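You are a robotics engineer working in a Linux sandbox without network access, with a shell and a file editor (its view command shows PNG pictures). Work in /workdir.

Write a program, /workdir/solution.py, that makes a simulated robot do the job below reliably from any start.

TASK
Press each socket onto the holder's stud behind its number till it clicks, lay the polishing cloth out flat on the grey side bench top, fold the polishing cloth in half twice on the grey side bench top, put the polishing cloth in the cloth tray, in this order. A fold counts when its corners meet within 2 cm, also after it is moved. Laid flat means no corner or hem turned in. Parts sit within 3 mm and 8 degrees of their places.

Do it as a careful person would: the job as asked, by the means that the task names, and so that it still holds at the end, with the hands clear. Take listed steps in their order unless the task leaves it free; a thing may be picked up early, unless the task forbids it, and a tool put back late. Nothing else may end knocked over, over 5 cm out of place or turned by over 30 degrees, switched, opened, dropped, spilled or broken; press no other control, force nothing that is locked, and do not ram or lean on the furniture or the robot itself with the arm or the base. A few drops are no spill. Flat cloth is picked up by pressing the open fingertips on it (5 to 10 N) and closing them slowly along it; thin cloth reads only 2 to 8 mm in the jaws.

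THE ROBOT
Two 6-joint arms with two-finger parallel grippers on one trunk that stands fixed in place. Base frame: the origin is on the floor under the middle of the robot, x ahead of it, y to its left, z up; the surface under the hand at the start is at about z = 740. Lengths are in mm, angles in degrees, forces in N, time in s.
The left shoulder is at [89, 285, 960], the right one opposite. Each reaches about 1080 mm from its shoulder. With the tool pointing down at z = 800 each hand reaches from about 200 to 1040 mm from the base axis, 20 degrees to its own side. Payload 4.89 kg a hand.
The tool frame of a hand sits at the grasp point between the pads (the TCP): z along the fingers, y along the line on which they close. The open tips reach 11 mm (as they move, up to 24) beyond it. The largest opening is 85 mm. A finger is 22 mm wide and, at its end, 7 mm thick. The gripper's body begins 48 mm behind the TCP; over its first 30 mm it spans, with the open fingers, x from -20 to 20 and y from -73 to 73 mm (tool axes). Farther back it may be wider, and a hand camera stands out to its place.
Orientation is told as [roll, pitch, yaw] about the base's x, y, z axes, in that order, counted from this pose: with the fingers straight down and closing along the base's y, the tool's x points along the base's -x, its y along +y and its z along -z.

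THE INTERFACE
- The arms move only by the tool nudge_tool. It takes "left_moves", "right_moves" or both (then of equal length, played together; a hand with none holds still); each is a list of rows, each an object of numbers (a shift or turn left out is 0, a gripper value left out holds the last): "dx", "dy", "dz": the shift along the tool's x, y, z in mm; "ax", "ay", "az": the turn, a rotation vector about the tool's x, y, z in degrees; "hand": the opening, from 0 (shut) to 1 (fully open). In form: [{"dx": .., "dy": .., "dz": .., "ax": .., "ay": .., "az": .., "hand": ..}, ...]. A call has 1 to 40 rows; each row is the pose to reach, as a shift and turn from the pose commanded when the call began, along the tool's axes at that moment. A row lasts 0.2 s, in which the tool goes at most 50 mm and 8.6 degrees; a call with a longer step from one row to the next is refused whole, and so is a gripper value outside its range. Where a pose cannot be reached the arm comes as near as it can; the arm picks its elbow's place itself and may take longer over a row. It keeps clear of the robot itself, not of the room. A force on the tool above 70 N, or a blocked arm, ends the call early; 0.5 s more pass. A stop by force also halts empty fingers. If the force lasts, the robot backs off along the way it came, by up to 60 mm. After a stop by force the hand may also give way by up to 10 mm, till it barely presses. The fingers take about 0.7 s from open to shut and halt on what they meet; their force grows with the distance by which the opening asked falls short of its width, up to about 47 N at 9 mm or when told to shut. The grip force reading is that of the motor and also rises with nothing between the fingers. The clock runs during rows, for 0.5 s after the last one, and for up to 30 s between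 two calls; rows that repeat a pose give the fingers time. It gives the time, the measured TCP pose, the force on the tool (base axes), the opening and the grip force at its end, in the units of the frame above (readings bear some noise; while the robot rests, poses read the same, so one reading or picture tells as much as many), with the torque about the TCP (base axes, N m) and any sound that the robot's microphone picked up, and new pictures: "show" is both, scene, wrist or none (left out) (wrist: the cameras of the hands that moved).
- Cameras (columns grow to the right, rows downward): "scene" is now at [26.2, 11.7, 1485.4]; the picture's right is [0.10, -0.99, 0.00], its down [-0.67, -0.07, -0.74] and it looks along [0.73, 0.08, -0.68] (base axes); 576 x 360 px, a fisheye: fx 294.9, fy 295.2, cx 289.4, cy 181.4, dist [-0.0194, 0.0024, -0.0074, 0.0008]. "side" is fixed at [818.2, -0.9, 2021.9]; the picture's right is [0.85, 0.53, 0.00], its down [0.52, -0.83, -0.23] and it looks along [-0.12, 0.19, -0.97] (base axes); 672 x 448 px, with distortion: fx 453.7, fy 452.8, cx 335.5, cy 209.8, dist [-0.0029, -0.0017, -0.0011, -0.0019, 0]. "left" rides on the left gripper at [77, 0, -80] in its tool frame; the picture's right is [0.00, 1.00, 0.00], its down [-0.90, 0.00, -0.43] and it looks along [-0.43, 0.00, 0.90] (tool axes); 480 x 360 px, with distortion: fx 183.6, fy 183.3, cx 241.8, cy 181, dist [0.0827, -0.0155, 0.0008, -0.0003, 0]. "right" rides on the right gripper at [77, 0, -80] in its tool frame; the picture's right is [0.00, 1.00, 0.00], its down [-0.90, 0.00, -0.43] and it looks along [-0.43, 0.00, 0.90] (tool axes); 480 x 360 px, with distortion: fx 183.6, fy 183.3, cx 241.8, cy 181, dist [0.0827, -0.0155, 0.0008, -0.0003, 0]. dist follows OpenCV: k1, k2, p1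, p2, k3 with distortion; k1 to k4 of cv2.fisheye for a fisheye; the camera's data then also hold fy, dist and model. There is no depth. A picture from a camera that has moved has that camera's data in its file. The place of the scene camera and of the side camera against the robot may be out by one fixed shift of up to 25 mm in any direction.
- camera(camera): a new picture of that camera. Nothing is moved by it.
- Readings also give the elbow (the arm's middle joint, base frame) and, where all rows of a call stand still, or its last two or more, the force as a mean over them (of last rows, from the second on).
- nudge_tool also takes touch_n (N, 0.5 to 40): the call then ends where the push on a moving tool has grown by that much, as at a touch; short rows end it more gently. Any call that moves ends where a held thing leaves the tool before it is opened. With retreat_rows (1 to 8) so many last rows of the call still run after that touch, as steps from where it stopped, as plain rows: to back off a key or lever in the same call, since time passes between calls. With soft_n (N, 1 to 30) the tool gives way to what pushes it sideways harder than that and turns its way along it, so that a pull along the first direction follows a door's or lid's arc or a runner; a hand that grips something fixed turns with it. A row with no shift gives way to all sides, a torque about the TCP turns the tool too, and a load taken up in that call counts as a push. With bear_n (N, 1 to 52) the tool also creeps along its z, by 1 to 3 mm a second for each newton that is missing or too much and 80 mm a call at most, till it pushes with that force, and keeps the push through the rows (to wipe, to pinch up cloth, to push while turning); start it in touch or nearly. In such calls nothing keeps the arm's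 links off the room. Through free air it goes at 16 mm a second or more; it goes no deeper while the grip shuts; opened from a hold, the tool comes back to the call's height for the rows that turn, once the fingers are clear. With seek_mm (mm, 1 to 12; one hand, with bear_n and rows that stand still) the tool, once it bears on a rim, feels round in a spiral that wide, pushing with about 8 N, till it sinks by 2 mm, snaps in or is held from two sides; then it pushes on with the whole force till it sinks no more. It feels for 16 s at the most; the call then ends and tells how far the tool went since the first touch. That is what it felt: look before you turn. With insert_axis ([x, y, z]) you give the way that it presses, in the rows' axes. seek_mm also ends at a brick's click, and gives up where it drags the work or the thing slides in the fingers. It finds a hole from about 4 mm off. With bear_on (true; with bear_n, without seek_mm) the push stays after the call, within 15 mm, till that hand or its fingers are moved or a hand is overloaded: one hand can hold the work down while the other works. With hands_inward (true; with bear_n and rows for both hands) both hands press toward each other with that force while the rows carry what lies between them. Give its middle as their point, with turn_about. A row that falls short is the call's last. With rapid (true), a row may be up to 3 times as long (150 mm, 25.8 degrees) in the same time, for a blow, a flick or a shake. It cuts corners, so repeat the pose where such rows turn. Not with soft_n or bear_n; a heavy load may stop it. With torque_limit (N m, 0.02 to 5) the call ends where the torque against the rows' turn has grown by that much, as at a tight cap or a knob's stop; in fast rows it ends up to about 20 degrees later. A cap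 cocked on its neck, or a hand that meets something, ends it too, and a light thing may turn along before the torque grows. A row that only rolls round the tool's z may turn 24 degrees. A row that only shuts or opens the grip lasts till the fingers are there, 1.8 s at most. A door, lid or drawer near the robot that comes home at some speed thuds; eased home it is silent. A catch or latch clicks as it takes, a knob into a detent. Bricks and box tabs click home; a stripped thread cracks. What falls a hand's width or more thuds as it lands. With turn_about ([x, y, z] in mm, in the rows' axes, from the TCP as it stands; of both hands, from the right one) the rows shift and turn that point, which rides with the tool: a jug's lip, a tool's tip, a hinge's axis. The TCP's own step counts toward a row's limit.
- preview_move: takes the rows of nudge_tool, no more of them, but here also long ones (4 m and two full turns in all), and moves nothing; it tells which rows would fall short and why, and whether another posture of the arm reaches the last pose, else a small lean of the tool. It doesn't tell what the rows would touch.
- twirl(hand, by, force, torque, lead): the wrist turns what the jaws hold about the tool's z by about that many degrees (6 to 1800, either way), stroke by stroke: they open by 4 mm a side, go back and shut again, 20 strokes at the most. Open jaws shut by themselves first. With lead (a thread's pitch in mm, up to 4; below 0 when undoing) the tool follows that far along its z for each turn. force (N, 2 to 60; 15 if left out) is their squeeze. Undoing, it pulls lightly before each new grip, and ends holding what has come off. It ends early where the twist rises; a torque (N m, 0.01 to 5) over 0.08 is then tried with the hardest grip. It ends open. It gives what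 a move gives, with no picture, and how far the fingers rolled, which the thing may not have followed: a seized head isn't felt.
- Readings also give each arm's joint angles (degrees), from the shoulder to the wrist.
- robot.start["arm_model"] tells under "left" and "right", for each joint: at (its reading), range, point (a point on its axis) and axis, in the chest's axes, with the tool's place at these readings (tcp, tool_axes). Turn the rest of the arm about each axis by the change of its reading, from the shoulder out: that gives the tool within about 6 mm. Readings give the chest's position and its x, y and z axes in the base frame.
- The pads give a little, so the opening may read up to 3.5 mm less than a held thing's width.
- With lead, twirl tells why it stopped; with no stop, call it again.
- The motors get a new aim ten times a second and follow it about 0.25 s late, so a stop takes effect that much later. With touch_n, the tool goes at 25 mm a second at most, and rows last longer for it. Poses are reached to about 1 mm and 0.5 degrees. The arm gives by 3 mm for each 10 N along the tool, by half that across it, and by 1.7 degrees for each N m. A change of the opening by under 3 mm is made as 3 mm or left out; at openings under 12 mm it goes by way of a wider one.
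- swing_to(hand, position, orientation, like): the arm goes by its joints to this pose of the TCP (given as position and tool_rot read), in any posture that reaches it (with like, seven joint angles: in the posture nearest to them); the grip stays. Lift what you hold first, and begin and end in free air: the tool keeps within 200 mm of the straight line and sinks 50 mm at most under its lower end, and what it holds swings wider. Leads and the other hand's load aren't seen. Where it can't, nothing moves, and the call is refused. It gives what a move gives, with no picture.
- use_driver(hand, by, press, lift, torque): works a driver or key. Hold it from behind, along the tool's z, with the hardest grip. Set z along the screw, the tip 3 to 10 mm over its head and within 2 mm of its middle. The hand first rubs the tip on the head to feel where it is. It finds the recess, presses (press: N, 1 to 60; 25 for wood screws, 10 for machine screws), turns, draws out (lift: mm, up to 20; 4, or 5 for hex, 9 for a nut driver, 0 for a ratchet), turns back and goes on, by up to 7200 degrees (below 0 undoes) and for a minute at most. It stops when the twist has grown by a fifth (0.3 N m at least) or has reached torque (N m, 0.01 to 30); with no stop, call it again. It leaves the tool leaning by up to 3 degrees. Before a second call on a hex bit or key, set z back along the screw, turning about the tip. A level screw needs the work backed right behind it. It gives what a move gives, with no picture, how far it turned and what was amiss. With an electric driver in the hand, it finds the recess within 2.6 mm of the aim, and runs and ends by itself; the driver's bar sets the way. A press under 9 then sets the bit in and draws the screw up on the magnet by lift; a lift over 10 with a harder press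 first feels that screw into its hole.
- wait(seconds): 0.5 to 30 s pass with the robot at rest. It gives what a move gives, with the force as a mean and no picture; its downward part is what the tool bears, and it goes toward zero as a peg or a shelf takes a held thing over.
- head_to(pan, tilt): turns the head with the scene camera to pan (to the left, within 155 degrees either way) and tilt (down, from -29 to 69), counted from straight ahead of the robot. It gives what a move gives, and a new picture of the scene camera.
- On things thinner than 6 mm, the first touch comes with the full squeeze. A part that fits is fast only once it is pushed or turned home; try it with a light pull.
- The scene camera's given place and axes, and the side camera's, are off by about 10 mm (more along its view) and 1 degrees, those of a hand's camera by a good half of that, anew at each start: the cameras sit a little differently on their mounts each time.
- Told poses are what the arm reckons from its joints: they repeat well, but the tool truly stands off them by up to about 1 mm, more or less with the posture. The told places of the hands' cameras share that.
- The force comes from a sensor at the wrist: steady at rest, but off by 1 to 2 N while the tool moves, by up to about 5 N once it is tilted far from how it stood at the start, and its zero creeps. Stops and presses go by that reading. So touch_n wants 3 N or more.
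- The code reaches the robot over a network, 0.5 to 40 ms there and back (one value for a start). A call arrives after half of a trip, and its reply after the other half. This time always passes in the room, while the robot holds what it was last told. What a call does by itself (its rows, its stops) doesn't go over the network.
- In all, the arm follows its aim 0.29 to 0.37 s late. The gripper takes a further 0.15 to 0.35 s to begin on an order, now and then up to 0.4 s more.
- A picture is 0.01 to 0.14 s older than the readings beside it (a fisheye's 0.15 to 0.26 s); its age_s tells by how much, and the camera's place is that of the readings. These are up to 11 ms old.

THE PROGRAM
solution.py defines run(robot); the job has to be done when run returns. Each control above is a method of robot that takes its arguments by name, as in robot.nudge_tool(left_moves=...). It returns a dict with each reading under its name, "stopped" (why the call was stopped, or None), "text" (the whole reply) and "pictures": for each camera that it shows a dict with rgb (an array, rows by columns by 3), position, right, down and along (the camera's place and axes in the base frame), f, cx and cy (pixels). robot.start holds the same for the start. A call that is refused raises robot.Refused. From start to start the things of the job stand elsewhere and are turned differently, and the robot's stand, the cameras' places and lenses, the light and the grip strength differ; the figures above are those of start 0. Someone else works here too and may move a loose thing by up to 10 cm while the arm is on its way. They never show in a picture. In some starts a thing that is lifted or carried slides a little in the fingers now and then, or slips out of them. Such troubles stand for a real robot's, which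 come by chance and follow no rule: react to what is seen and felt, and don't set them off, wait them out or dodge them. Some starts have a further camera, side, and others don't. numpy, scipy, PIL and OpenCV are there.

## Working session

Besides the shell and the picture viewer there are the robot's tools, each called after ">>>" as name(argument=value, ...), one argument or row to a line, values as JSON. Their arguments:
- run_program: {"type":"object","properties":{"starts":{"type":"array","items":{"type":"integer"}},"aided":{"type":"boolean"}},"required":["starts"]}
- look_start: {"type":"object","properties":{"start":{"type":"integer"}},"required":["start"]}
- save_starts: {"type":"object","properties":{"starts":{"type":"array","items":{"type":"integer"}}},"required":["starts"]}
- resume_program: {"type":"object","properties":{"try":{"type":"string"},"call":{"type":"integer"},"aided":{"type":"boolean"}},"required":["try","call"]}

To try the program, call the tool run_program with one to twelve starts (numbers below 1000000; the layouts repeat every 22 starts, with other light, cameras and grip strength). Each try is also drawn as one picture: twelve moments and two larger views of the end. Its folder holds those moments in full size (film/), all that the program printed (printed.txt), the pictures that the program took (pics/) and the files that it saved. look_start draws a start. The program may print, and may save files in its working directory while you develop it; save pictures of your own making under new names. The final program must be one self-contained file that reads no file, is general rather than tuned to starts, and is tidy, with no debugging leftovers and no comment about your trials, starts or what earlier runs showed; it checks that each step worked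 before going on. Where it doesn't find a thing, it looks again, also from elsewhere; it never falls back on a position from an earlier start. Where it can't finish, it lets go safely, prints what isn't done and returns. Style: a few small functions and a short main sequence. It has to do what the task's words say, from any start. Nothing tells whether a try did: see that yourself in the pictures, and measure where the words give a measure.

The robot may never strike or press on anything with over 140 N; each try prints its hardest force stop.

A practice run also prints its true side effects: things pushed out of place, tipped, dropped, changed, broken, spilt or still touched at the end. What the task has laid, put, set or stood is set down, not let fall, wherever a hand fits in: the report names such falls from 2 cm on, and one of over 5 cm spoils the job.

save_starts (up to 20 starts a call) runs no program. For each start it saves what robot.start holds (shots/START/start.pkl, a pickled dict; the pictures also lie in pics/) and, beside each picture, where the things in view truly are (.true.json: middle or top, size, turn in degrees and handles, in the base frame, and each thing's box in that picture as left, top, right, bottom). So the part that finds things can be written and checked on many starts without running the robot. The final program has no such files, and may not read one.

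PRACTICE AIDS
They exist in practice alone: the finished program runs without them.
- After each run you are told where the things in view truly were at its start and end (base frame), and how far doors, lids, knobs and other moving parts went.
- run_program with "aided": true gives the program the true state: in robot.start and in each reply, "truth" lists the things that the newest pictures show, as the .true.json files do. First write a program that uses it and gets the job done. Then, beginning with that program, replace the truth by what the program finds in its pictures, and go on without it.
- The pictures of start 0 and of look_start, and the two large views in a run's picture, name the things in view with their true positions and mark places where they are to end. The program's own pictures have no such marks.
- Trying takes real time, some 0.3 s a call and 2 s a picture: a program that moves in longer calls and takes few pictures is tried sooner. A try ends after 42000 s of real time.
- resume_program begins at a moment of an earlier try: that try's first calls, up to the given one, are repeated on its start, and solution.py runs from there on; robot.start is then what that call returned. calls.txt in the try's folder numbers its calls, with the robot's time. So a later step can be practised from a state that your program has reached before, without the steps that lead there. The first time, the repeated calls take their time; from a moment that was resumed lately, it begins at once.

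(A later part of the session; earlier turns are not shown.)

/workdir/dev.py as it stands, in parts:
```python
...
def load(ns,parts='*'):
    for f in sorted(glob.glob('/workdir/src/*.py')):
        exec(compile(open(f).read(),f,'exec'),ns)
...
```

```bash
cd /workdir && cat src/e_fit.py
```

```text
# ---------------------------------------------------------------- handling the sockets

GRIP_YAWS = (0, 15, -15, 30, -30, 45, -45, 65, -65, 90)


def obstacles(holder, loose, fitted):
    """Sockets as (place, radius)."""
    return ([(place[:2], foot_radius(number) if lying is None else 22.0) for number, (place, lying) in loose.items()]
            + [(holder.stud(number), foot_radius(number)) for number in fitted])


def low_way(start, end, circles, leftmost):
    """Corners of a short way that keeps out of the circles; None if there is none."""
    nodes = [start, end] + [middle + heading(angle) * (radius + 4) for middle, radius in circles for angle in range(0, 360, 45)]
    nodes = np.array(nodes[:2] + [node for node in nodes[2:] if node[1] < leftmost])
    steps = nodes[None] - nodes[:, None]
    lengths = np.linalg.norm(steps, axis=-1) + 1e-3
    free = np.ones(lengths.shape, bool)
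    for middle, radius in circles:
        share = np.clip(((middle - nodes[:, None]) * steps).sum(-1) / lengths ** 2, 0, 1)
        free &= np.linalg.norm(nodes[:, None] + share[..., None] * steps - middle, axis=-1) > radius
    total, onward = csgraph.dijkstra((lengths + 5) * free, indices=1, return_predecessors=True)
    if total[0] > 3 * lengths[0, 1] + 200:
        return None
    way = [onward[0]]
    while way[-1] != 1:
        way.append(onward[way[-1]])
    return nodes[way]


def holds(arms, number):
    return abs(arms.gap("left") - 2 * foot_radius(number)) < 4


def carry(arms, holder, number, held, goal, axes, others, slid=0):
    """Takes the held socket to above goal, low between the others where there is room. held is its top in the hand's axes."""
    place, now = arms.aim["left"]
    start = (place + now @ held)[:2]
    circles = [(middle, radius + foot_radius(number) + 14) for middle, radius in others]
    studs = [(stud, foot_radius(number) + 6) for stud in map(holder.stud, LABELS) if min(math.dist(stud, start), math.dist(stud, goal)) > 26]
    way = low_way(start, goal, circles + studs, holder.pose[1] + 150)
    low = holder.z + STUD + 7 + TALL + slid
    z = low if way is not None else low + 31
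    tops = [at(corner, z) for corner in ([goal] if way is None else way)] + [at(goal, low)] * (way is None)
    legs = [{"left": (at(start, z) - now @ held, None, None)}] + [{"left": (top - axes @ held, axes, None)} for top in tops]
    return arms.go(legs, step=24, hold=1) and holds(arms, number)


def let_go(arms, number):
    for _ in range(3):
        if arms.gap("left") < 2 or arms.move("left", gap=2 * foot_radius(number) + 11):
            break
    arms.move("left", arms.aim["left"][0] + 65 * UP, step=25)


def set_down(arms, number, depth=45):
    arms.move("left", arms.aim["left"][0] - depth * UP, step=2.5, touch_n=4)
    let_go(arms, number)


def grip_at(arms, number, place, axes, spare=12):
    """Comes down to this pose and closes on the socket. If it is not there, lets go and goes up again."""
    arms.move("left", place + 36 * UP, axes, 2 * foot_radius(number) + spare, step=25, hold=1)
    if arms.move("left", place, step=5, touch_n=6) or arms.pose("left")[0][2] < place[2] + 7:
        arms.move("left", gap=0)
    if holds(arms, number):
        return True
    let_go(arms, number)
    return False


def top_in_hand(arms, number, held):
    """Sees the held socket's top near where it is expected. Gives it in the hand's axes, and the picture."""
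    view = View(arms.robot.camera(camera="left")["pictures"]["left"], arms.mount)
    place, axes = arms.pose("left")
    return axes.T @ (fit_rim(view, place + axes @ held, number, 5)[0] - place), view


def take(arms, holder, number, top, loose, fitted):
    """Grips a standing socket, and notes where its neighbours are by now. Gives its top in the hand's axes, or None."""
    def room(yaw):
        fingers = [top[:2] + side * heading(yaw) * (foot_radius(number) + 9) + heading(yaw + 90) * along for side in (1, -1) for along in (-15, -4, 7)]
        return min([12] + [math.dist(finger, middle) - radius for finger in fingers for middle, radius in obstacles(holder, loose, fitted)])
    lean = holder.lean_at(top[:2] - 70 * AHEAD, LEAN)
    yaws = [yaw for yaw in GRIP_YAWS if yaw == 0 or holder.spares_wall(top[:2] - 70 * heading(yaw), tool(yaw - 90, lean))]
    yaw = max(yaws, key=room)
    axes = tool(yaw - 90, lean)
    offset = -13 * UP - 11.5 * axes[:, 2]
    above = at(top, holder.z + TALL + (64 if holder.covers(top, 60) else 54)) + offset
    beside = arms.look(at(top[:2] + (55, -85), holder.z + 105), LEANED, 2 * foot_radius(number) + 12)
    views = [arms.look(above + at(shift * heading(yaw), 0), axes) for shift in (-70, 0)]
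    seen = standing_sockets(views + [beside], holder, [number, *loose], holder.tops(fitted), 0.8)
    loose.update({other: where for other, where in seen.items() if other != number and math.dist(where[0][:2], loose[other][0][:2]) > 5})
    pairs = [[fit_rim(view, at(top, holder.z + floor + TALL), number, 8) for view in views] for floor in ((0,) if holder.covers(top) else (BENCH, PAN))]
    (first, one), (second, other) = min(pairs, key=lambda pair: math.dist(pair[0][0], pair[1][0]))
    dev.log('TAKE',first,second,one*100,other*100,yaw)
    if min(one, other) < 0.3 or max(one, other) < 0.65 or math.dist(first, second) > 4 or room(yaw) < min(4, max(map(room, yaws))):
        return None
    top = (first + second) / 2
    if not grip_at(arms, number, at(top, max(top[2] - 3, holder.z + PAN + TALL)) + offset, axes):
        return None
    place, axes = arms.pose("left")
    return top_in_hand(arms, number, axes.T @ (top - place))[0]


def line_up(arms, holder, number, held, lean, others):
    """Carries the socket along the holder's front till one picture shows it with the labels. Gives its top in the hand's axes, None if it slid."""
    for y in (min(LABELS[number][1], 10), -50, -110):
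        if not carry(arms, holder, number, held, holder.place((-81, y)), holder.hand_axes(lean), others):
            break
        seen, view = top_in_hand(arms, number, held)
        dev.log('HELD',seen-held)
        if math.dist(seen, held) > 1.5:
            break
        if holder.match(view, 3):
            return seen
    return None


def feel_for_stud(arms, holder, held):
    """Lowers the held socket and feels round with it. True if it has started on a stud."""
    arms.move("left", arms.aim["left"][0] - 20 * UP, step=2, touch_n=4)
    arms.move("left", hold=2, bear_n=15, seek_mm=4, insert_axis=(arms.aim["left"][1].T @ -UP).tolist())
    place, axes = arms.pose("left")
    depth = holder.z + STUD + TALL - (place + axes @ held)[2]
    dev.log('PROBE',arms.heard('it sank'),depth)
    return arms.heard("it sank") or depth > 1.5


def press_home(arms, holder, number, snaps):
    """Presses a socket that has started on its stud with the fingertips' lower edge. True once more than snaps clicks were heard.

    A light touch first draws a leaning socket upright; the push slants against the way in which the arm gives."""
    axes, gap = holder.hand_axes(), max(1.1 * number - 6, 4)
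    def edge(spot, height):
        return {"left": (at(spot, holder.z + TALL + height) - tip_reach(gap) * axes[:, 2] + 11 * axes[:, 0], axes, None)}
    for limit in ({"touch_n": 40}, {}, {}):
        view = arms.look(at(np.minimum(holder.stud(number), (np.inf, holder.pose[1] + 35)) - (0, 30), holder.z + 105), axes, gap)
        m=holder.match(view, 3)
        stud = holder.stud(number)
        top, rim = fit_rim(view, at(stud, holder.z + TALL + 4), number, 10)
        dev.log('RIM',len(m),top[:2]-stud,rim*100)
        if rim < 0.3:
            break
        arms.go([edge(top, 45), edge(top, 16)], hold=1)
        arms.go([edge(top, 0), edge(stud, 0), edge(stud - 6 * unit(stud - FEET["left"][:2]), -25)], step=3.5, hold=1, **limit)
        dev.log('TOP',arms.snaps > snaps,arms.pose("left")[0]-edge(stud,0)["left"][0],arms.force('left'))
        arms.go([edge(stud, 55)])
        if arms.snaps > snaps:
            break
    return arms.snaps > snaps


def fit(arms, holder, number, top, loose, fitted):
    """Takes a standing socket to its stud and presses it on. True if it clicked."""
    snaps = arms.snaps
    if math.dist(top[:2], holder.stud(number)) < 10:
        return press_home(arms, holder, number, snaps)
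    held = take(arms, holder, number, top, loose, fitted)
    if held is None:
        return False
    others, grip = obstacles(holder, loose, fitted), arms.aim["left"][1]
    lean = math.degrees(math.acos(-grip[2, 2]))
    seen = line_up(arms, holder, number, held, lean, others)
    if (seen is not None and carry(arms, holder, number, seen, holder.stud(number), holder.hand_axes(lean), others)
            and feel_for_stud(arms, holder, seen)):
        let_go(arms, number)
        return press_home(arms, holder, number, snaps)
    dev.log('BACK',arms.gap('left'))
    if arms.gap("left") > 8:
        carry(arms, holder, number, held, top[:2], grip, others, slid=0 if holds(arms, number) else 18)
        set_down(arms, number, 65)
    else:
        let_go(arms, number)
    return False


def grip_lying(arms, number, middle, axes):
    """Closes the hand across a lying socket, the fingertips just above what it lies on."""
    lowest = 11 * abs(axes[2, 0]) + (foot_radius(number) + 17) * abs(axes[2, 1])
    place = middle - axes[:, 2] * (tip_reach(30) - (foot_radius(number) - 2 - lowest) / -axes[2, 2])
    arms.go([{"left": (place + 110 * UP, tool(0, 0, LEAN), None)}, {"left": (None, axes, None)}])
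    return grip_at(arms, number, place, axes, 20)


def swing_socket(arms, number, middle, goal, spin, height):
    """Lifts the gripped socket's middle to that height, turns it by spin on the way to above goal, and sets it down."""
    place, axes = arms.aim["left"]
    legs = []
    for share in np.linspace(0, 1, 7):
        part = Rotation.from_rotvec(share * Rotation.from_matrix(spin).as_rotvec()).as_matrix()
        legs.append({"left": (at(middle[:2] + share * (goal - middle[:2]), height) + part @ (place - middle), part @ axes, None)})
    arms.go(legs, step=20)
    if holds(arms, number):
        set_down(arms, number, height - middle[2] + 15)
    else:
        let_go(arms, number)


def right_up(arms, holder, number, middle, spot, known):
    """Lays a lying socket at the free spot with its open end to the robot; if it lies so and there is room, stands it up.

    False if no socket lies there."""
    view = arms.look(at(holder.off_wall(middle[:2] + (0, -45)), holder.z + 60), LEANED, OPEN)
    score, seen, open_end = lying_socket(view, holder, number, known, 0.5)
    dev.log('LYING',number,score*100,seen,open_end)
    if score < 0.95 or math.dist(seen, middle) > 25:
        return False
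    middle = seen + UP * -PAN * holder.covers(seen)
    crowded = any(not holder.covers(top) and math.dist(top[:2], spot) < 130 for _, top in known)
    yaw = wrap(open_end - 180)
    if not crowded and abs(yaw) < 30 and math.dist(middle[:2], spot) < 40:
        if grip_lying(arms, number, middle + 4 * at(heading(yaw), 0), tool(yaw, -35)):
            spin = turn(UP, -90 - yaw) @ turn(at(heading(yaw + 90), 0), 90)
            swing_socket(arms, number, middle, spot + (0, 40), spin, holder.z + 32)
        return True
    grip, spin = (yaw, -yaw) if abs(yaw) < 135 else (wrap(yaw + 180), -math.copysign(90, yaw))
    if grip_lying(arms, number, middle + 4 * at(heading(yaw), 0), turn([1, 0, 0], holder.lean_at(middle, 0)) @ tool(grip)):
        swing_socket(arms, number, middle, spot, turn(UP, spin), holder.z + (62 if crowded or holder.covers(middle) else 36))
    return True


def free_spot(homes, tops):
    """Where to handle a lying socket: amid the sockets' first places once none stands there, else at the rightmost of them that is free."""
    if not tops:
        return np.mean(homes, 0) - (0, 40)
    return min(homes, key=lambda home: (min(math.dist(home, top[:2]) for _, top in tops) < 35, home[1]))


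def fit_sockets(arms, holder):
    """Gives the numbers of the sockets that could not be fitted."""
    fitted, tries, blanks = [], dict.fromkeys(LABELS, 0), []
    def urgency(number):
        place, lying = loose[number]
        return lying is None or holder.covers(place, 35), holder.covers(place, 35), -tries[number] // 3, LABELS[number][0], round(place[0] / 50), -place[1]
    loose = search(arms, holder, fitted, blanks)
    homes = [place[:2] for place, _ in loose.values()]
    while loose and sum(tries.values()) < 45:
        number = max(loose, key=urgency)
        tries[number] += 1
        place, lying = loose.pop(number)
        dev.log('NEXT',number,place,lying)
        if lying is None and fit(arms, holder, number, place, loose, fitted):
            fitted.append(number)
            if loose or len(fitted) == len(LABELS):
                continue
        elif lying is not None:
            if not right_up(arms, holder, number, place, free_spot(homes, standing(loose)), holder.tops(fitted) + blanks + standing(loose)):
                blanks.append((number, place + 15 * UP))
        loose = search(arms, holder, fitted, blanks, arms.pose("left")[0])
        if blanks and not loose:
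            blanks.clear()
            loose = search(arms, holder, fitted, blanks)
    return [number for number in LABELS if number not in fitted]
```

```bash
cd /workdir && cat src/f_cloth.py src/g_handle.py
```

```text
# ---------------------------------------------------------------- seeing the bench, the tray and the cloth

SIDE = 335.0
TRAY, RIM = 235.0, 35.0


def yellowness(rgb):
    r, g, b = np.moveaxis(rgb, -1, 0)
    return np.nan_to_num((np.minimum(r, 1.3 * g) - b) / (r + g + b + 20))


def blueness(rgb):
    r, g, b = np.moveaxis(rgb, -1, 0)
    return np.nan_to_num((b - r) / (r + g + b + 20))


class Outline:
    """The outline of a patch, one point a millimetre, anticlockwise."""

    def __init__(self, points):
        ring = ndimage.gaussian_filter1d(points, 1.5, axis=0, mode="wrap")
        if cv2.contourArea(ring.astype(np.float32), True) < 0:
            ring = ring[::-1]
        ring = np.vstack([ring, ring[:1]])
        run = np.concatenate([[0], np.cumsum(np.linalg.norm(np.diff(ring, axis=0), axis=1))])
        self.ring = np.column_stack([np.interp(np.arange(run[-1]), run, ring[:, i]) for i in range(2)])
        moments = cv2.moments(self.ring.astype(np.float32))
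        self.area = moments["m00"]
        self.middle = np.array([moments["m10"], moments["m01"]]) / self.area

    def normals(self):
        """The outward direction at each of its points."""
        return np.array([-across(unit(step)) for step in np.roll(self.ring, -6, 0) - np.roll(self.ring, 6, 0)])

    def moved(self, pivot, shift, spin=0.0):
        return Outline((self.ring - pivot) @ turn(UP, spin)[:2, :2].T + pivot + shift)

    def tips(self, reach=24, widest=135):
        """Pointed places as (place, angle, outward direction)."""
        ahead, back = (np.roll(self.ring, shift, 0) - self.ring for shift in (-reach, reach))
        start = np.degrees(np.arctan2(ahead[:, 1], ahead[:, 0]))
        angle = (np.degrees(np.arctan2(back[:, 1], back[:, 0])) - start) % 360
        sharpest = ndimage.minimum_filter1d(angle, 2 * reach + 1, mode="wrap")
        return [(self.ring[i], angle[i], -heading(start[i] + angle[i] / 2)) for i in np.flatnonzero((angle == sharpest) & (angle < widest))]

    def corners(self):
        """Where lines fitted to its four sides meet: near left, near right, far right, far left."""
        middle, _, yaw = cv2.minAreaRect(self.ring.astype(np.float32))
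        lines = []
        for outward in (wrap(yaw, 90) + angle for angle in (90, 180, 270, 0)):
            out, along = (self.ring - middle) @ heading(outward), (self.ring - middle) @ heading(outward + 90)
            side = (out > 0.6 * out.max()) & (abs(along) < 0.8 * along.max())
            slope, offset = np.polyfit(along[side], out[side], 1) if side.sum() > 5 else (0, out.max())
            lines.append([*heading(outward) - slope * heading(outward + 90), offset])
        pairs = np.array([[lines[i], lines[(i + 1) % 4]] for i in range(4)])
        return middle + np.linalg.solve(pairs[..., :2], pairs[..., 2:])[..., 0]

    def flaws(self):
        """By how much it stands out beyond those four lines, and falls short of them or their corners."""
        corners = self.corners()
        beyond = np.max([(corners[i] - self.ring) @ across(unit(corners[(i + 1) % 4] - corners[i])) for i in range(4)], 0)
        return beyond.max(), max(-beyond.min(), np.linalg.norm(self.ring - corners[:, None], axis=-1).min(1).max() - 3)

    def sides(self):
        """Lengths of the near, right, far and left side."""
        corners = self.corners()
        return np.linalg.norm(np.roll(corners, -1, 0) - corners, axis=1)


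def patch(view, z, shade, least):
    """The outline of the largest patch of this shade at that height; None if there is none."""
    chart = Chart(view.place[:2] + (100, 0), (420, 560), z, 1.0)
    layer = view.sample(chart.points, shade(view.rgb))
    if np.count_nonzero(layer > least) < 2500:
        return None
    level = (np.median(layer[layer > least]) + np.median(layer[layer < least])) / 2
    mask = cv2.morphologyEx((layer > min(level, 1.4 * least)).astype(np.uint8), cv2.MORPH_OPEN, np.ones((3, 3), np.uint8))
    contour = max(cv2.findContours(mask, cv2.RETR_EXTERNAL, cv2.CHAIN_APPROX_NONE)[0], key=cv2.contourArea)
    return Outline(chart.xy(contour[:, 0])) if cv2.contourArea(contour) > 2500 else None


def first_edge(view, start, direction, half):
    """How far from start the bench's plain top ends, along a band of that half width. Cloth and tray are passed over."""
    coloured = (yellowness(view.rgb) > 0.12) | (blueness(view.rgb) > 0.08)
    grey = np.where(ndimage.binary_dilation(coloured, iterations=5), np.nan, np.log(view.rgb.mean(-1) + 10)).astype(np.float32)
    steps = np.arange(0, 500, 0.5)
    points = start + steps[:, None, None] * at(direction, 0) + np.arange(-half, half, 3.0)[:, None] * at(across(direction), 0)
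    slope = np.abs(ndimage.gaussian_filter1d(view.sample(points, grey), 4, axis=0, order=1, mode="nearest"))
    strength = np.percentile(np.nan_to_num(slope), 65, axis=1)
    peaks = (strength == ndimage.maximum_filter1d(strength, 25)) & (strength > 0.012)
    dev.log('EDGE',steps[peaks][:3],strength[peaks][:3]*1000,strength[:max(peaks.argmax()-25,1)].max()*1000)
    return steps[peaks.argmax()] if peaks.any() else np.inf


class Bench:
    """The bench top's height and front edge, the free strip on it from right to left, and where to look for the tray first."""

    def __init__(self, z, front, left, right):
        self.z, self.front, self.left, self.right = z, front, left, right
        self.tray = np.array([front + 170, right - 120])

    def spot(self, depth):
        """The place this far behind the front edge that is nearest to straight ahead and has room for the cloth around it."""
        margin = min(230, (self.left - self.right) / 2)
        return np.array([self.front + depth, np.clip(0.0, self.right + margin, self.left - margin)])

    def free(self, xy):
        """Whether the fingers have room at these places."""
        return (xy[..., 0] > self.front + 12) & (xy[..., 1] > self.right + 30) & (xy[..., 1] < self.left - 30)


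def park(arms, bench, *hands):
    arms.travel({hand: (at(bench.spot(90) + (0, 300 * SIDES[hand]), bench.z + 270), tool(-30 * SIDES[hand]), 40) for hand in hands})


def find_bench(arms, holder):
    """Looks to the right of the holder for the bench's front edge and for where the free top ends on the left."""
    z = holder.z + BENCH
    for back in (150, 230, 70):
        start = holder.pose[:2] - (back, 330)
        view = arms.look(at(start, z + 380), tool(), OPEN)
        front = start[0] + 40 - first_edge(view, at(start + (40, 0), z), -AHEAD, 170)
        if np.isfinite(front):
            free = min(first_edge(view, np.array([front + depth, start[1], z]), heading(90), 40) for depth in range(60, 340, 55))
            return Bench(z, front, start[1] + min(free, 205), start[1] - 200)
    raise Trouble("the bench's front edge was not found")


def find_tray(arms, bench):
    """Gives the tray's middle and yaw, and the right hand's picture from above it."""
    for middle in (bench.tray, *(bench.spot(depth) + (0, y) for depth, y in ((170, -120), (380, -300), (170, -520)))):
        for _ in range(3):
            view = arms.look(at(middle + (7, 0), bench.z + 330), tool(), OPEN, "right")
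            outline = patch(view, bench.z + RIM, blueness, 0.1)
            if outline is None:
                break
            seen, size, yaw = cv2.minAreaRect(outline.ring.astype(np.float32))
            dev.log('TRAY',np.array(seen),np.array(size),wrap(yaw,90))
            if math.dist(seen, middle) < 35 and np.abs(np.subtract(size, TRAY)).max() < 20:
                bench.tray = np.array(seen)
                return bench.tray, wrap(yaw, 90), view
            middle = np.array(seen)
    raise Trouble("the cloth tray was not found")


def look_at_cloth(arms, bench):
    """The cloth's outline, from above the free strip or, if it is not there, from beside it."""
    park(arms, bench, "right")
    for shift, lean in ((0, 0), (-50, 30), (150, -10)):
        view = arms.look(at(bench.spot(137) + (0, shift), bench.z + 380), tool(0, 0, -lean), OPEN)
        outline = patch(view, bench.z + 2, yellowness, 0.15)
        if outline is not None:
            dev.cloth(outline)
            return outline
    raise Trouble("the polishing cloth was not found")


# ---------------------------------------------------------------- handling the tray and the cloth

OVERHANG = {1: 15.0, 2: 15.0, 4: 19.0}
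SCOOP = 42.0


def leaned(axes, way, degrees):
    """These axes with the wrist leaned in that direction."""
    return turn(at(across(way), 0), degrees) @ axes


def facing(hand, lean):
    """Axes that close along x, with the wrist leaned away from the robot."""
    return leaned(tool(-90 * SIDES[hand]), AHEAD, lean)


def tip_pose(hand, tip, axes, gap):
    """The pose that has the fingertips at tip, with the wrist leaned towards the arm's foot if the reach needs it."""
    foot = FEET[hand]
    for degrees in range(0, 60, 2):
        tilted = leaned(axes, unit(foot[:2] - tip[:2]), degrees)
        wrist = tip - WRIST * tilted[:, 2] - foot
        outward = tilted[:2, 2] @ unit(wrist[:2])
        if math.hypot(math.sqrt(max(wrist[:2] @ wrist[:2] - 136 ** 2, 0)) - 100 * math.sqrt(1 - outward ** 2), wrist[2] - 100 * outward) < 805:
            break
    return tip - tip_reach(gap) * tilted[:, 2], tilted, gap


def shift_tray(arms, bench, goal, goal_yaw=0.0):
    """Slides the tray by its right wall till its middle is at goal. Gives its middle."""
    def grip(middle, yaw, height):
        return {"right": (at(middle + heading(yaw - 90) * (TRAY / 2 - 3), bench.z + RIM + height), tool(yaw), None)}
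    park(arms, bench, "left")
    for _ in range(4):
        middle, yaw, _ = find_tray(arms, bench)
        if math.dist(middle, goal) < 12 and abs(yaw - goal_yaw) < 5:
            return middle
        arms.move("right", *grip(middle, yaw, 55)["right"][:2], 30)
        if arms.go([grip(middle, yaw, 9)], step=5, touch_n=6):
            arms.move("right", gap=0)
            if arms.gap("right") > 0.5:
                arms.go([grip(middle + share * (goal - middle), yaw + share * (goal_yaw - yaw), 10) for share in np.linspace(0, 1, 9)[1:]], step=15)
                bench.tray = goal
        arms.move("right", gap=20)
        arms.move("right", arms.aim["right"][0] + 70 * UP, step=25)
    raise Trouble("the cloth tray could not be slid along")


def plan_room(arms, bench):
    """Gives the tray's middle and yaw, and a place for it as far to the right as the cloth needs and the bench allows."""
    park(arms, bench, "left")
    middle, yaw, view = find_tray(arms, bench)
    edge = middle[1] - first_edge(view, at(middle, bench.z), heading(-90), 150)
    y = max(bench.left - 470 - TRAY / 2, edge + 110 if np.isfinite(edge) else middle[1] - 40)
    dev.log('ROOM',edge,y)
    return (middle, yaw), np.array([bench.front + 140, y])


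def slide(arms, bench, spots, shift, spin):
    """Presses on the cloth at {hand: spot} and slides it, with all its layers, turning it about the spots' middle."""
    middle, yaw = np.mean(list(spots.values()), 0), bearing(spots["left"] - spots["right"]) - 90
    def poses(share, height):
        part = turn(UP, share * spin)
        return {hand: tip_pose(hand, at(middle + min(2 * share, 1) * shift, bench.z + height) + part @ at(spot - middle, 0),
                               part @ tool(yaw - 90 * SIDES[hand]), 15) for hand, spot in spots.items()}
    arms.must([poses(0, 110), poses(0, 10)], step=30)
    for _ in range(5):
        arms.go([{hand: (None, None, 15) for hand in spots}], hold=5, bear_n=5)
        if min(arms.force(hand)[2] for hand in spots) > 3.5:
            break
    arms.go([poses(share, 3) for share in np.linspace(0, 1, 3 + int(abs(spin) / 4))[1:]], step=10, hold=1, bear_n=5)
    arms.go([poses(1, 110), poses(0.5, 110)], step=30)


def bring_to_edge(arms, bench, outline, overhang):
    """Slides the cloth till its near hem stands out squarely over the front edge. Gives its outline there."""
    corners, y = outline.corners(), bench.spot(0)[1]
    near, yaw = corners[:2].mean(0), bearing(corners[0] - corners[1]) - 90
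    spots = {hand: corner + 48 * heading(yaw) - 22 * SIDES[hand] * heading(yaw + 90) for hand, corner in zip(HANDS, corners)}
    slide(arms, bench, spots, (bench.front - overhang + 48, y) - near - 48 * heading(yaw), -yaw)
    return outline.moved(near, (bench.front - overhang, y) - near, -yaw)


def turn_round(arms, bench, outline, skew):
    """Turns the cloth clockwise by a quarter. The hands press on its left and right side, skew before and behind their middles."""
    corners = outline.corners()
    left, right = corners[[0, 3]].mean(0), corners[[1, 2]].mean(0)
    inward = 22 * unit(right - left) - skew * across(unit(right - left))
    slide(arms, bench, {"left": left + inward, "right": right - inward}, bench.spot(190) - (left + right) / 2, -bearing(left - right))
    return look_at_cloth(arms, bench)


def holding(arms, hands, layers=1):
    return all(0.3 + 0.75 * layers < arms.gap(hand) < 25 for hand in hands)


def by_hem(bench, xs, ys, height, lean, gap=0.0):
    """Poses of both hands, closing along x, with their fingertips at these xs and ys."""
    return {hand: tip_pose(hand, np.array([x, y, bench.z + height]), facing(hand, lean), gap)
            for hand, x, y in zip(HANDS, np.broadcast_to(xs, 2), ys)}


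def take_hem(arms, bench, outline, layers):
    """Brings the near hem out over the front edge, lifts it on the lower fingers and shuts on its faces beside the corners.

    Gives the outline there and the hands' ys."""
    def poses(x, height, gap):
        return by_hem(bench, bench.front + x + gap / 2 * heading(SCOOP)[0], ys, height + gap / 2 * heading(SCOOP)[1], -SCOOP, gap)
    for more in (0, 3, 6):
        placed = bring_to_edge(arms, bench, outline, OVERHANG[layers] + more)
        ys = placed.corners()[:2, 1] + (-16, 16)
        above = by_hem(bench, bench.front + 20, ys + (50, -50), 190, 0, 80)
        arms.must([above, poses(-55, 14, 80)])
        arms.go([poses(-4, -32, 80)], step=15, hold=1)
        arms.go([poses(-4, 4 - 6 * rows, 45 + 6 * rows) for rows in range(5, -1, -1)], hold=1)
        arms.go([poses(-4, 4, gap) for gap in range(40, 0, -5)], hold=1)
        arms.go([{hand: (None, None, 0) for hand in HANDS}], show='wrist')
        dev.log('FACES',[arms.gap(hand) for hand in HANDS])
        if holding(arms, HANDS, layers):
            return placed, ys
        arms.go([poses(-4, 0, 30), poses(-55, 14, 30), above], step=20)
        sides, outline = outline.sides(), look_at_cloth(arms, bench)
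        if not resembles(outline, sides, 18):
            break
    raise Trouble("the cloth's hem could not be taken")


def resembles(outline, sides, slack):
    """Whether this is a clean rectangle with these sides, or sides that are longer by slack at most."""
    excess = outline.sides() - sides
    dev.log('EXCESS',excess)
    return np.all((excess > -18) & (excess < slack)) and max(outline.flaws()) < 10


def far_corners(view, bench, outline):
    """Shifts and turns the outline till its far end matches the picture. Gives its far corners, left and right."""
    end = np.flatnonzero(outline.ring[:, 0] > outline.ring[:, 0].max() - 70)[::3]
    points, normals, steps = outline.ring[end], outline.normals()[end], np.arange(-30, 30, 0.5)
    rgb = view.sample(np.insert(points + steps[:, None, None] * normals, 2, bench.z + 2, -1))
    fall = -ndimage.gaussian_filter1d(yellowness(rgb), 3, axis=0, order=1, mode="nearest")
    border, each = fall[10:-10].argmax(0) + 10, np.arange(len(end))
    inside, outside = (rgb.sum(-1)[border + step, each] for step in (-10, 10))
    seen = (fall[border, each] > 0.01) & (outside > 0.5 * inside)
    pivot = points.mean(0)
    effects = np.column_stack([normals, (normals * (points - pivot)[:, ::-1]) @ (-0.01, 0.01)])[seen]
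    fit = optimize.least_squares(lambda x: np.append(effects @ x - steps[border[seen]], 0.1 * x), np.zeros(3), loss="soft_l1").x
    dev.log('BORDER',fit,seen.sum(),len(end),np.percentile(np.append(abs(effects @ fit - steps[border[seen]]),0),[50,80,95]))
    return outline.moved(pivot, fit[:2], math.degrees(fit[2] / 100)).corners()[:1:-1]


def lay_hem(arms, bench, ends, ys, floor, layers):
    """Brings the held hem down at these xs and draws the open fingers out from under it. True if it was held till then."""
    arms.must([by_hem(bench, ends + x, ys, floor + height, lean) for x, height, lean in ((-45, 60, 25), (0, 18, 30))], step=12, hold=1, show='wrist')
    kept = holding(arms, HANDS, layers)
    dev.log('KEPT',[arms.gap(h) for h in HANDS])
    arms.go([by_hem(bench, ends, ys, floor + 21, 30, 16)], hold=1)
    arms.go([by_hem(bench, ends + x, ys, floor + height, lean, 16) for x, height, lean in ((30, 21, 30), (35, 60, 25), (0, 130, 0))], step=12)
    return kept


def fold(arms, bench, outline, layers, beyond):
    """Takes the near hem by its corners and lays it on the far edge. Gives the new outline, whose size tells that the corners meet.

    Drawing the cloth along taut shows how deep the hem sits in each hand. beyond is an allowance for far corners that curl up."""
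    placed, ys = take_hem(arms, bench, outline, layers)
    start = np.clip(450, bench.front - 104, bench.front - 25)
    arms.must([by_hem(bench, x, ys, height, -SCOOP) for x, height in ((bench.front - 10, 16), (start, 20))], step=14, hold=1)
    arms.must([by_hem(bench, start + x, ys, height, lean) for x, height, lean in ((70, 100, -30), (165, 115, 0))], step=14, hold=1)
    far = far_corners(arms.look(), bench, placed.moved(np.zeros(2), (start - bench.front, 0)))
    depths = outline.sides()[[3, 1]] - (far[:, 0] - start)
    ends = far[:, 0] - np.clip(depths, 0, 30) + beyond
    dev.log('AIM',far,depths,ends,far[:, 1].mean() - ys.mean())
    kept = lay_hem(arms, bench, ends, ys + far[:, 1].mean() - ys.mean(), 0, layers)
    folded = look_at_cloth(arms, bench)
    sure = kept and 0 < depths.min() and depths.max() < 27
    dev.log('FOLDED',kept,sure)
    if not (resembles(folded, SIDE / np.array([layers, 2, layers, 2]), (13, 7, 13, 7) if layers == 1 else 7) and sure):
        raise Trouble("the cloth's corners do not meet")
    return folded


def stow(arms, bench, outline):
    """Turns the folded cloth round, takes it by its corners and draws it over the tray's near wall."""
    for _ in range(2):
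        outline = turn_round(arms, bench, outline, 58)
    x, y = shift_tray(arms, bench, bench.spot(175) - (0, 255))
    _, ys = take_hem(arms, bench, outline, 4)
    arms.must([by_hem(bench, bench.front + ahead, ys, height, lean) for ahead, height, lean in ((-10, 25, -SCOOP), (10, 110, -25), (40, 215, 0))], step=16)
    ys = ys + y - ys.mean()
    arms.must([by_hem(bench, x - 155, ys, height, 0) for height in (215, 165)], step=25, hold=2)
    arms.must([by_hem(bench, x + ahead, ys, height, lean) for ahead, height, lean in ((-110, 145, 0), (-50, 110, 15))], step=12)
    lay_hem(arms, bench, x + 56, ys, 4, 4)
    park(arms, bench, *HANDS)
    arms.travel({"right": (arms.aim["right"][0] - (0, 200, 0), tool(), None)})
    view = arms.look(np.array([x, y + 120, bench.z + 350]), tool(), OPEN)
    laid, tray = patch(view, bench.z + 6, yellowness, 0.15), patch(view, bench.z + RIM, blueness, 0.1)
    if laid and tray: dev.cloth(laid); dev.log('STOWED',laid.middle-tray.middle)
    if not (laid and tray and resembles(laid, SIDE / 2, 8) and np.abs(laid.middle - tray.middle).max() < 35):
        raise Trouble("the cloth does not lie neatly folded in its tray")
```

```bash
cd /workdir && cat src/h_spread.py src/i_main.py; cat build.py; cat solution.py; sed -n '/def run_topple/,/^def /p' xc.py
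```

```text
# ---------------------------------------------------------------- spreading the cloth

def pinching(bench, grips, lean, height):
    """Poses above {hand: (spot, outward)} that close across the line between the spots, the outer finger a little lower."""
    yaw = bearing(grips["left"][0] - grips["right"][0]) - 90
    return {hand: tip_pose(hand, at(spot, bench.z + height),
                           leaned(tool(hand_yaw(hand, wrap(yaw)) + yaw), heading(yaw), math.copysign(lean, heading(yaw) @ outward)), 40)
            for hand, (spot, outward) in grips.items()}


def hand_yaw(hand, swing):
    """The yaw at which a hand closes along x and from which it can swing that far."""
    return -90 * SIDES[hand] if swing * SIDES[hand] > -45 else 90 * SIDES[hand]


def holds_on(bench, outline):
    """For each tip of the cloth: a spot to pinch with room for the fingers, the way it points, how like a corner it is (0 to 1)."""
    inner = outline.ring - 13 * outline.normals()
    inner = inner[bench.free(inner)]
    holds = []
    for place, angle, outward in outline.tips(widest=150) if len(inner) else []:
        wanted = place - 19 * outward
        spot = wanted if bench.free(wanted) else inner[np.linalg.norm(inner - wanted, axis=1).argmin()]
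        holds.append((spot, outward, math.exp(-((angle - 92) / 35) ** 2 - math.dist(spot, wanted) / 20)))
    return holds


def choose_grips(arms, bench, outline, tried):
    """The two tips that look most like neighbouring corners, as {hand: (spot, outward)}. tried holds (spots, penalty) of earlier pairs."""
    holds = holds_on(bench, outline)
    nearest = min([spot[0] for spot, *_ in holds], default=0)
    def worth(pair):
        (left, _, one), (right, _, other) = pair
        over = math.dist(left, right) - (SIDE - 30)
        again = sum(penalty for olds, penalty in tried if max(min(math.dist(spot, old) for old in olds) for spot in (left, right)) < 45)
        return (one + other + 2 * math.exp(-(over / (25 if over > 0 else 90)) ** 2) + 0.6 * math.exp(-(min(left[0], right[0]) - nearest) / 40)
                - abs(wrap(bearing(left - right) - 90)) / 300 - again)
    pairs = [(left, right) for left, right in itertools.permutations(holds, 2) if left[0][1] > right[0][1] - 30 and math.dist(left[0], right[0]) > 110]
    for pair in sorted(pairs, key=worth, reverse=True):
        grips = {hand: hold[:2] for hand, hold in zip(HANDS, pair)}
        low = pinching(bench, grips, 0, 0)
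        if all(axes[2, 2] < -0.995 for _, axes, _ in low.values()) and arms.can([pinching(bench, grips, 3, 120), low]):
            dev.chosen(pair,worth(pair))
            return grips
    return None


def pinch(arms, above):
    """Presses the open fingertips on the cloth, closes them along it and lifts it a little. above gives the poses for a height.

    Unless every hand has it, lets go again."""
    hands = list(above(0))
    def raised(height, gap):
        return {hand: (arms.aim[hand][0] + height * UP, None, gap) for hand in hands}
    arms.must([above(120), above(45)], step=30)
    arms.go([above(5)], step=5, touch_n=8)
    arms.go([raised(0, 40)], hold=5, bear_n=8)
    arms.go([raised(0, gap) for gap in (31, 22, 13, 5)], bear_n=8)
    arms.go([raised(0, 0), raised(25, 0)], step=12)
    if holding(arms, hands):
        return True
    dev.log('MISSED',[arms.gap(h) for h in hands])
    arms.go([raised(-15, 0), raised(-15, 40), raised(90, 40)], step=25)
    return False


def lay_out(arms, bench, left, right):
    """Lifts the pinched cloth till it hangs, draws it taut, and lays it out over the front edge. Gives where it was let go."""
    start, swing = (left + right) / 2, wrap(bearing(left - right) - 90)
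    span, front = math.dist(left, right) - 4, bench.spot(-40)
    def poses(middle, height, span, yaw=0.0, gap=0.0):
        return {hand: tip_pose(hand, at(middle + SIDES[hand] * span / 2 * heading(yaw + 90), bench.z + height), tool(hand_yaw(hand, swing) + yaw), gap)
                for hand in HANDS}
    arms.must([poses(start + share * (bench.spot(60) - start), 130 + 230 * share, span, swing * (1 - share)) for share in np.linspace(0, 1, 6)], step=30, hold=1)
    arms.go([poses(bench.spot(60), 360, max(span, SIDE + 25))], step=3, touch_n=3)
    span = arms.pose("left")[0][1] - arms.pose("right")[0][1] - 6
    dev.log('SPAN',span,[arms.gap(h) for h in HANDS])
    arms.must([poses(front, height, span) for height in (330, 250)], step=25, hold=1)
    arms.must([poses(front + (x, 0), height, span) for x, height in ((90, 240), (280, 50), (362, 16))], step=20, hold=1)
    arms.go([poses(front + (377, 0), 18, span, 0, 30)], hold=1)
    arms.go([poses(front + (385, 0), 120, span, 0, 30)], step=25)
    return [front + (362, side * span / 2) for side in (1, -1)]


def fetch(arms, bench, outline):
    """Pinches the cloth up with one hand, away from the tray's walls, and draws it out over the middle of the strip."""
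    points = Chart(outline.middle, 200, bench.z, 10).points.reshape(-1, 3)[:, :2]
    points = points[(points[:, 0] > bench.front + 15) & (points[:, 1] < bench.left - 30) & (abs(abs(points - bench.tray).max(1) - TRAY / 2) > 35)]
    spot = max(points, default=bench.spot(50),
               key=lambda point: min(cv2.pointPolygonTest(outline.ring.astype(np.float32), point.tolist(), True), 40) - point[0] / 50)
    hand = "left" if spot[1] > bench.spot(0)[1] else "right"
    def pose(place, height, gap=40):
        return {hand: tip_pose(hand, at(place, bench.z + height), tool(), gap)}
    park(arms, bench, *HANDS)
    if pinch(arms, lambda height: pose(spot, height)):
        arms.must([pose(spot, 330, 0), pose(bench.spot(70), 330, 0), pose(bench.spot(120), 200, 0), pose(bench.spot(290), 20, 0)], step=25)
        arms.go([pose(bench.spot(290), height) for height in (20, 120)], step=25)


def lies_flat(bench, outline, slack):
    return (outline.area > 0.965 * SIDE ** 2 and max(outline.flaws()) < slack and np.abs(outline.sides() - SIDE).max() < 15
            and outline.ring[:, 0].min() > bench.front)


def spread(arms, bench):
    """Lays the cloth out again and again, each time by its likeliest two corners, till it lies flat. Gives its outline."""
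    tried, misses = [], 0
    for count in range(12):
        outline = look_at_cloth(arms, bench)
        if lies_flat(bench, outline, 7 + count / 4):
            return outline
        grips = choose_grips(arms, bench, outline, tried)
        if grips is None:
            fetch(arms, bench, outline)
            continue
        spots, lean = [spot for spot, _ in grips.values()], (3, 6, 1)[misses % 3]
        if pinch(arms, lambda height: pinching(bench, grips, lean, height)):
            tried, misses = [(lay_out(arms, bench, *spots), 2.0)], 0
        else:
            tried, misses = tried + [(spots, 0.5)], misses + 1
    raise Trouble("the cloth could not be laid out flat")


# ---------------------------------------------------------------- the job

def let_down(arms, x=None):
    """Lowers what the hands still hold till it touches, at this x if one is given. Opens them and lifts them clear."""
    def shifted(hands, shift, gap=None):
        return [{hand: (arms.aim[hand][0] + shift, None, gap and min(arms.gap(hand) + gap, OPEN)) for hand in hands}]
    hands = [hand for hand in HANDS if arms.gap(hand) > 0.9 and arms.reading[hand + "_grasp_force"] > 10]
    if hands:
        if x is not None:
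            arms.go(shifted(hands, 100 * UP), step=20)
            arms.go(shifted(hands, at((x - arms.aim[hands[0]][0][0], 0), 0)), step=20)
        arms.go(shifted(hands, -500 * UP), step=10, touch_n=5)
        arms.go(shifted(hands, 3 * UP, 15))
        arms.go(shifted(hands, 120 * UP), step=20)


def put_sockets_on(arms):
    """Gives the holder."""
    arms.travel({"right": (at((520, -420), TOP + 290), tool(), OPEN)})
    holder = Holder(TOP - BENCH)
    locate_holder(arms, holder)
    feel_plate(arms, holder)
    if not any(calibrate(arms, holder) for _ in range(3)):
        raise Trouble("the holder's labels could not be made out")
    dev.log('CAL',True,str(np.round(arms.mount,3).tolist()),holder.z)
    missing = fit_sockets(arms, holder)
    if missing:
        raise Trouble(f"sockets {missing} are not on their studs")
    return holder


def put_cloth_away(arms, bench):
    """Spreads, folds and stows the cloth; whenever a check fails, begins again with spreading it. The tray ends where it stood."""
    dev.log('BENCH',bench.z,bench.front,bench.left)
    arms.halt_on_loss = False
    home, aside = plan_room(arms, bench)
    try:
        for rounds_left in range(5, -1, -1):
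            try:
                bench.right = shift_tray(arms, bench, aside)[1] + TRAY / 2
                dev.log('STRIP',bench.right,bench.left)
                flat = spread(arms, bench)
                dev.log('FLAT')
                half = fold(arms, bench, flat, layers=1, beyond=2)
                quarter = fold(arms, bench, turn_round(arms, bench, half, 0), layers=2, beyond=-3)
                return stow(arms, bench, quarter)
            except (Trouble, arms.robot.Refused) as trouble:
                dev.log('REDO',trouble)
                let_down(arms, bench.front + 200)
                if not rounds_left:
                    raise
    finally:
        shift_tray(arms, bench, *home)


def run(robot):
    arms = Arms(robot)
    undone = "the sockets and the cloth"
    try:
        holder = put_sockets_on(arms)
        undone = "the cloth"
        put_cloth_away(arms, find_bench(arms, holder))
        dev.log('DONE')
    except (Trouble, robot.Refused) as trouble:
        let_down(arms)
        print(f"Not done: {undone}, as {trouble}.")
# builds the single-file program from src/, without the development hooks
import glob,re,sys,ast
text=''.join(open(f).read() for f in sorted(glob.glob('/workdir/src/*.py')))
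lines=[l for l in text.split('\n') if not re.match(r"\s*(if laid and tray: )?dev\.",l)]
text='\n'.join(lines).replace(", show='wrist'","").replace("m=holder.match","holder.match")
text=re.sub(r'\n{4,}','\n\n\n',text)
assert 'dev' not in re.findall(r'\w+',text)
ast.parse(text)
open(sys.argv[1],'w').write(text)
print(len(text.split('\n')),'lines; longest',max(map(len,text.split('\n'))))
import sys; sys.path.insert(0,'/workdir')
import xc, dev
def run(robot):
    xc.run_topple(robot)
def run_topple(robot):
    import inspect
    src=open('/workdir/src/e_fit.py').read()
    src=src[src.index('def fit_sockets'):].replace('def fit_sockets(arms, holder)','def finish(arms, holder, done, homes)').replace('fitted, tries, blanks = [],','fitted, tries, blanks = done,').replace("    homes = [place[:2] for place, _ in loose.values()]\n",'')
    exec(src,globals())
    def fit_all(arms,holder):
        rng=np.random.default_rng(dev.start_no())
        fitted=[]; loose=search(arms,holder,fitted,[]); homes=[p[:2] for p,_ in loose.values()]
        for number in (13,14,12,10,24,17,21,19,22):
            if number in loose and loose[number][1] is None:
                place,_=loose.pop(number); log('NEXT',number,place,None)
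                if fit(arms,holder,number,place,loose,fitted): fitted.append(number)
        for number,spot in ((11,np.mean(homes,0)+(rng.uniform(-25,25),rng.uniform(20,70))),(15,np.mean(homes,0)+(rng.uniform(-25,25),rng.uniform(-100,-50)))):
            if number not in loose: continue
            place,_=loose.pop(number); held=take(arms,holder,number,place,loose,fitted)
            if held is None: continue
            p,a=arms.aim['left']; top=p+a@held
            R=turn(UP,rng.uniform(-45,10))@turn([1,0,0],42)
            arms.go([{'left':(p+12*UP,None,None)},{'left':(at(spot,top[2]+rng.uniform(2,12))-R@a@held,R@a,None)}],step=20)
            let_go(arms,number); log('TOPPLED',number)
            arms.travel({'left':(at(spot,holder.z+150),LEANED,60)})
        return finish(arms,holder,fitted,homes)
    globals()['fit_sockets']=fit_all
    run_sockets(robot)
```

```bash
cd /workdir && ls; python - <<'E'
import json,glob
f=sorted(glob.glob('shots/1/**/*.true.json',recursive=True))
print(f)
d=json.load(open(f[0]))
for t in (d if isinstance(d,list) else d.get('things',d)):
    print(t)
E
cat sl.py | head -50
```

```text
__pycache__
base.py
build.py
cl.py
crop.py
cs.py
dev.py
f_cloth_old.py
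hp.py
lg.py
looks.py
lying_idx.pkl
mont.py
pics
pk.py
pr.py
pz.py
runs
shots
show2.sh
sl.py
sl2.py
sn.py
solution.py
src
start0
summ.py
t1.py
t10.py
t11.py
t12.py
t13.py
t14.py
t15.py
t16.py
t17.py
t18.py
t19.py
t2.py
t20.py
t21.py
t22.py
t23.py
t24.py
t25.py
t26.py
t27.py
t3.py
t4.py
t5.py
t6.py
t7.py
t8.py
t9.py
tf.py
tile.py
xc.py
['shots/1/pics/000_left.true.json', 'shots/1/pics/000_right.true.json', 'shots/1/pics/000_scene.true.json', 'shots/1/pics/000_side.true.json']
{'name': 'ten millimetre socket', 'centre': [670.0, 499.0, 763.0], 'size': [22.0, 22.0, 38.0], 'yaw': -90.0, 'tilt': 0, 'foot_top_z': [744.0, 782.0], 'box': [227, 169, 238, 184]}
{'name': 'eleven millimetre socket', 'centre': [730.0, 475.0, 763.0], 'size': [22.0, 22.0, 38.0], 'yaw': -53.0, 'tilt': 0, 'foot_top_z': [744.0, 782.0], 'box': [218, 193, 228, 208]}
{'name': 'twelve millimetre socket', 'centre': [670.0, 353.0, 763.0], 'size': [22.0, 22.0, 38.0], 'yaw': -16.0, 'tilt': 0, 'foot_top_z': [744.0, 782.0], 'box': [157, 169, 173, 185]}
{'name': 'thirteen millimetre socket', 'centre': [748.0, 382.0, 755.0], 'size': [22.0, 22.0, 38.0], 'yaw': 107.0, 'tilt': 90, 'foot_top_z': [744.0, 766.0], 'box': [175, 200, 194, 211]}
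{'name': 'fourteen millimetre socket', 'centre': [730.0, 572.0, 763.0], 'size': [22.0, 22.0, 38.0], 'yaw': 58.0, 'tilt': 0, 'foot_top_z': [744.0, 782.0], 'box': [259, 193, 270, 209]}
{'name': 'fifteen millimetre socket', 'centre': [670.0, 402.0, 763.0], 'size': [22.0, 22.0, 38.0], 'yaw': 95.0, 'tilt': 0, 'foot_top_z': [744.0, 782.0], 'box': [180, 169, 195, 186]}
{'name': 'seventeen millimetre socket', 'centre': [730.0, 426.0, 763.0], 'size': [24.0, 24.0, 38.0], 'yaw': 132.0, 'tilt': 0, 'foot_top_z': [744.0, 782.0], 'box': [194, 192, 208, 210]}
{'name': 'nineteen millimetre socket', 'centre': [670.0, 450.0, 763.0], 'size': [26.0, 26.0, 38.0], 'yaw': 169.0, 'tilt': 0, 'foot_top_z': [744.0, 782.0], 'box': [203, 169, 217, 186]}
{'name': 'twenty-one millimetre socket', 'centre': [730.0, 523.0, 763.0], 'size': [29.0, 29.0, 38.0], 'yaw': -154.0, 'tilt': 0, 'foot_top_z': [744.0, 782.0], 'box': [237, 191, 250, 210]}
{'name': 'twenty-two millimetre socket', 'centre': [670.0, 547.0, 763.0], 'size': [30.0, 30.0, 38.0], 'yaw': -117.0, 'tilt': 0, 'foot_top_z': [744.0, 782.0], 'box': [247, 168, 262, 187]}
{'name': 'twenty-four millimetre socket', 'centre': [730.0, 329.0, 763.0], 'size': [32.0, 32.0, 38.0], 'yaw': -80.0, 'tilt': 0, 'foot_top_z': [744.0, 782.0], 'box': [148, 190, 169, 212]}
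{'name': 'polishing cloth', 'centre': [800.0, 58.0, 760.0], 'corners': [[829.0, -44.0, 748.0], [831.0, 161.0, 773.0], [800.0, 194.0, 754.0], [719.0, -59.0, 757.0]], 'top_z': 816.0, 'own_corners': [[809.0, 188.0, 741.0], [790.0, 68.0, 741.0], [742.0, -65.0, 741.0], [789.0, -46.0, 752.0]], 'lies_open': 0.2, 'box': [-12, 196, 111, 260]}
{'name': 'grey side bench top', 'top': [913.0, 145.0, 740.0], 'size': [1080.0, 655.0], 'yaw': -90.0}
{'name': 'cloth tray inside', 'top': [772.0, -231.0, 744.0], 'size': [225.0, 225.0], 'yaw': -77.0}
{'name': 'cloth tray', 'centre': [772.0, -231.0, 757.0], 'size': [235.0, 235.0, 35.0], 'yaw': -77.0, 'tilt': 0, 'foot_top_z': [740.0, 775.0], 'box': [-12, 234, -7, 245]}
{'name': 'draining pan', 'centre': [700.0, 450.0, 746.0], 'size': [310.0, 140.0, 12.0], 'yaw': -90.0, 'tilt': 0, 'foot_top_z': [740.0, 752.0], 'box': [137, 157, 281, 213]}
import sys,re,glob
for d in sorted(glob.glob('runs/'+sys.argv[1]+'*')):
    print('==',d,open(d+'/printed.txt').read()[-200:].strip()); out=''
    for l in open(d+'/log.txt'):
        l=l.strip().replace(', ',',')
        if re.match(sys.argv[2] if len(sys.argv)>2 else 'NEXT|TAKE|HELD|PROBE|RIM|TOP|LYING|SEEN|BACK',l): out+=('\n' if l.startswith('NEXT') else ' ')+l.replace(' None','').replace('NEXT ','')
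        elif re.search('passed its|left the|leant|blocked|pop|thud',l): out+=' !'+' '.join(l.split()[0:3:2])+re.search('passed its.{15}|left the|leant|blocked|pop|thud',l).group(0)
    print(out)
```

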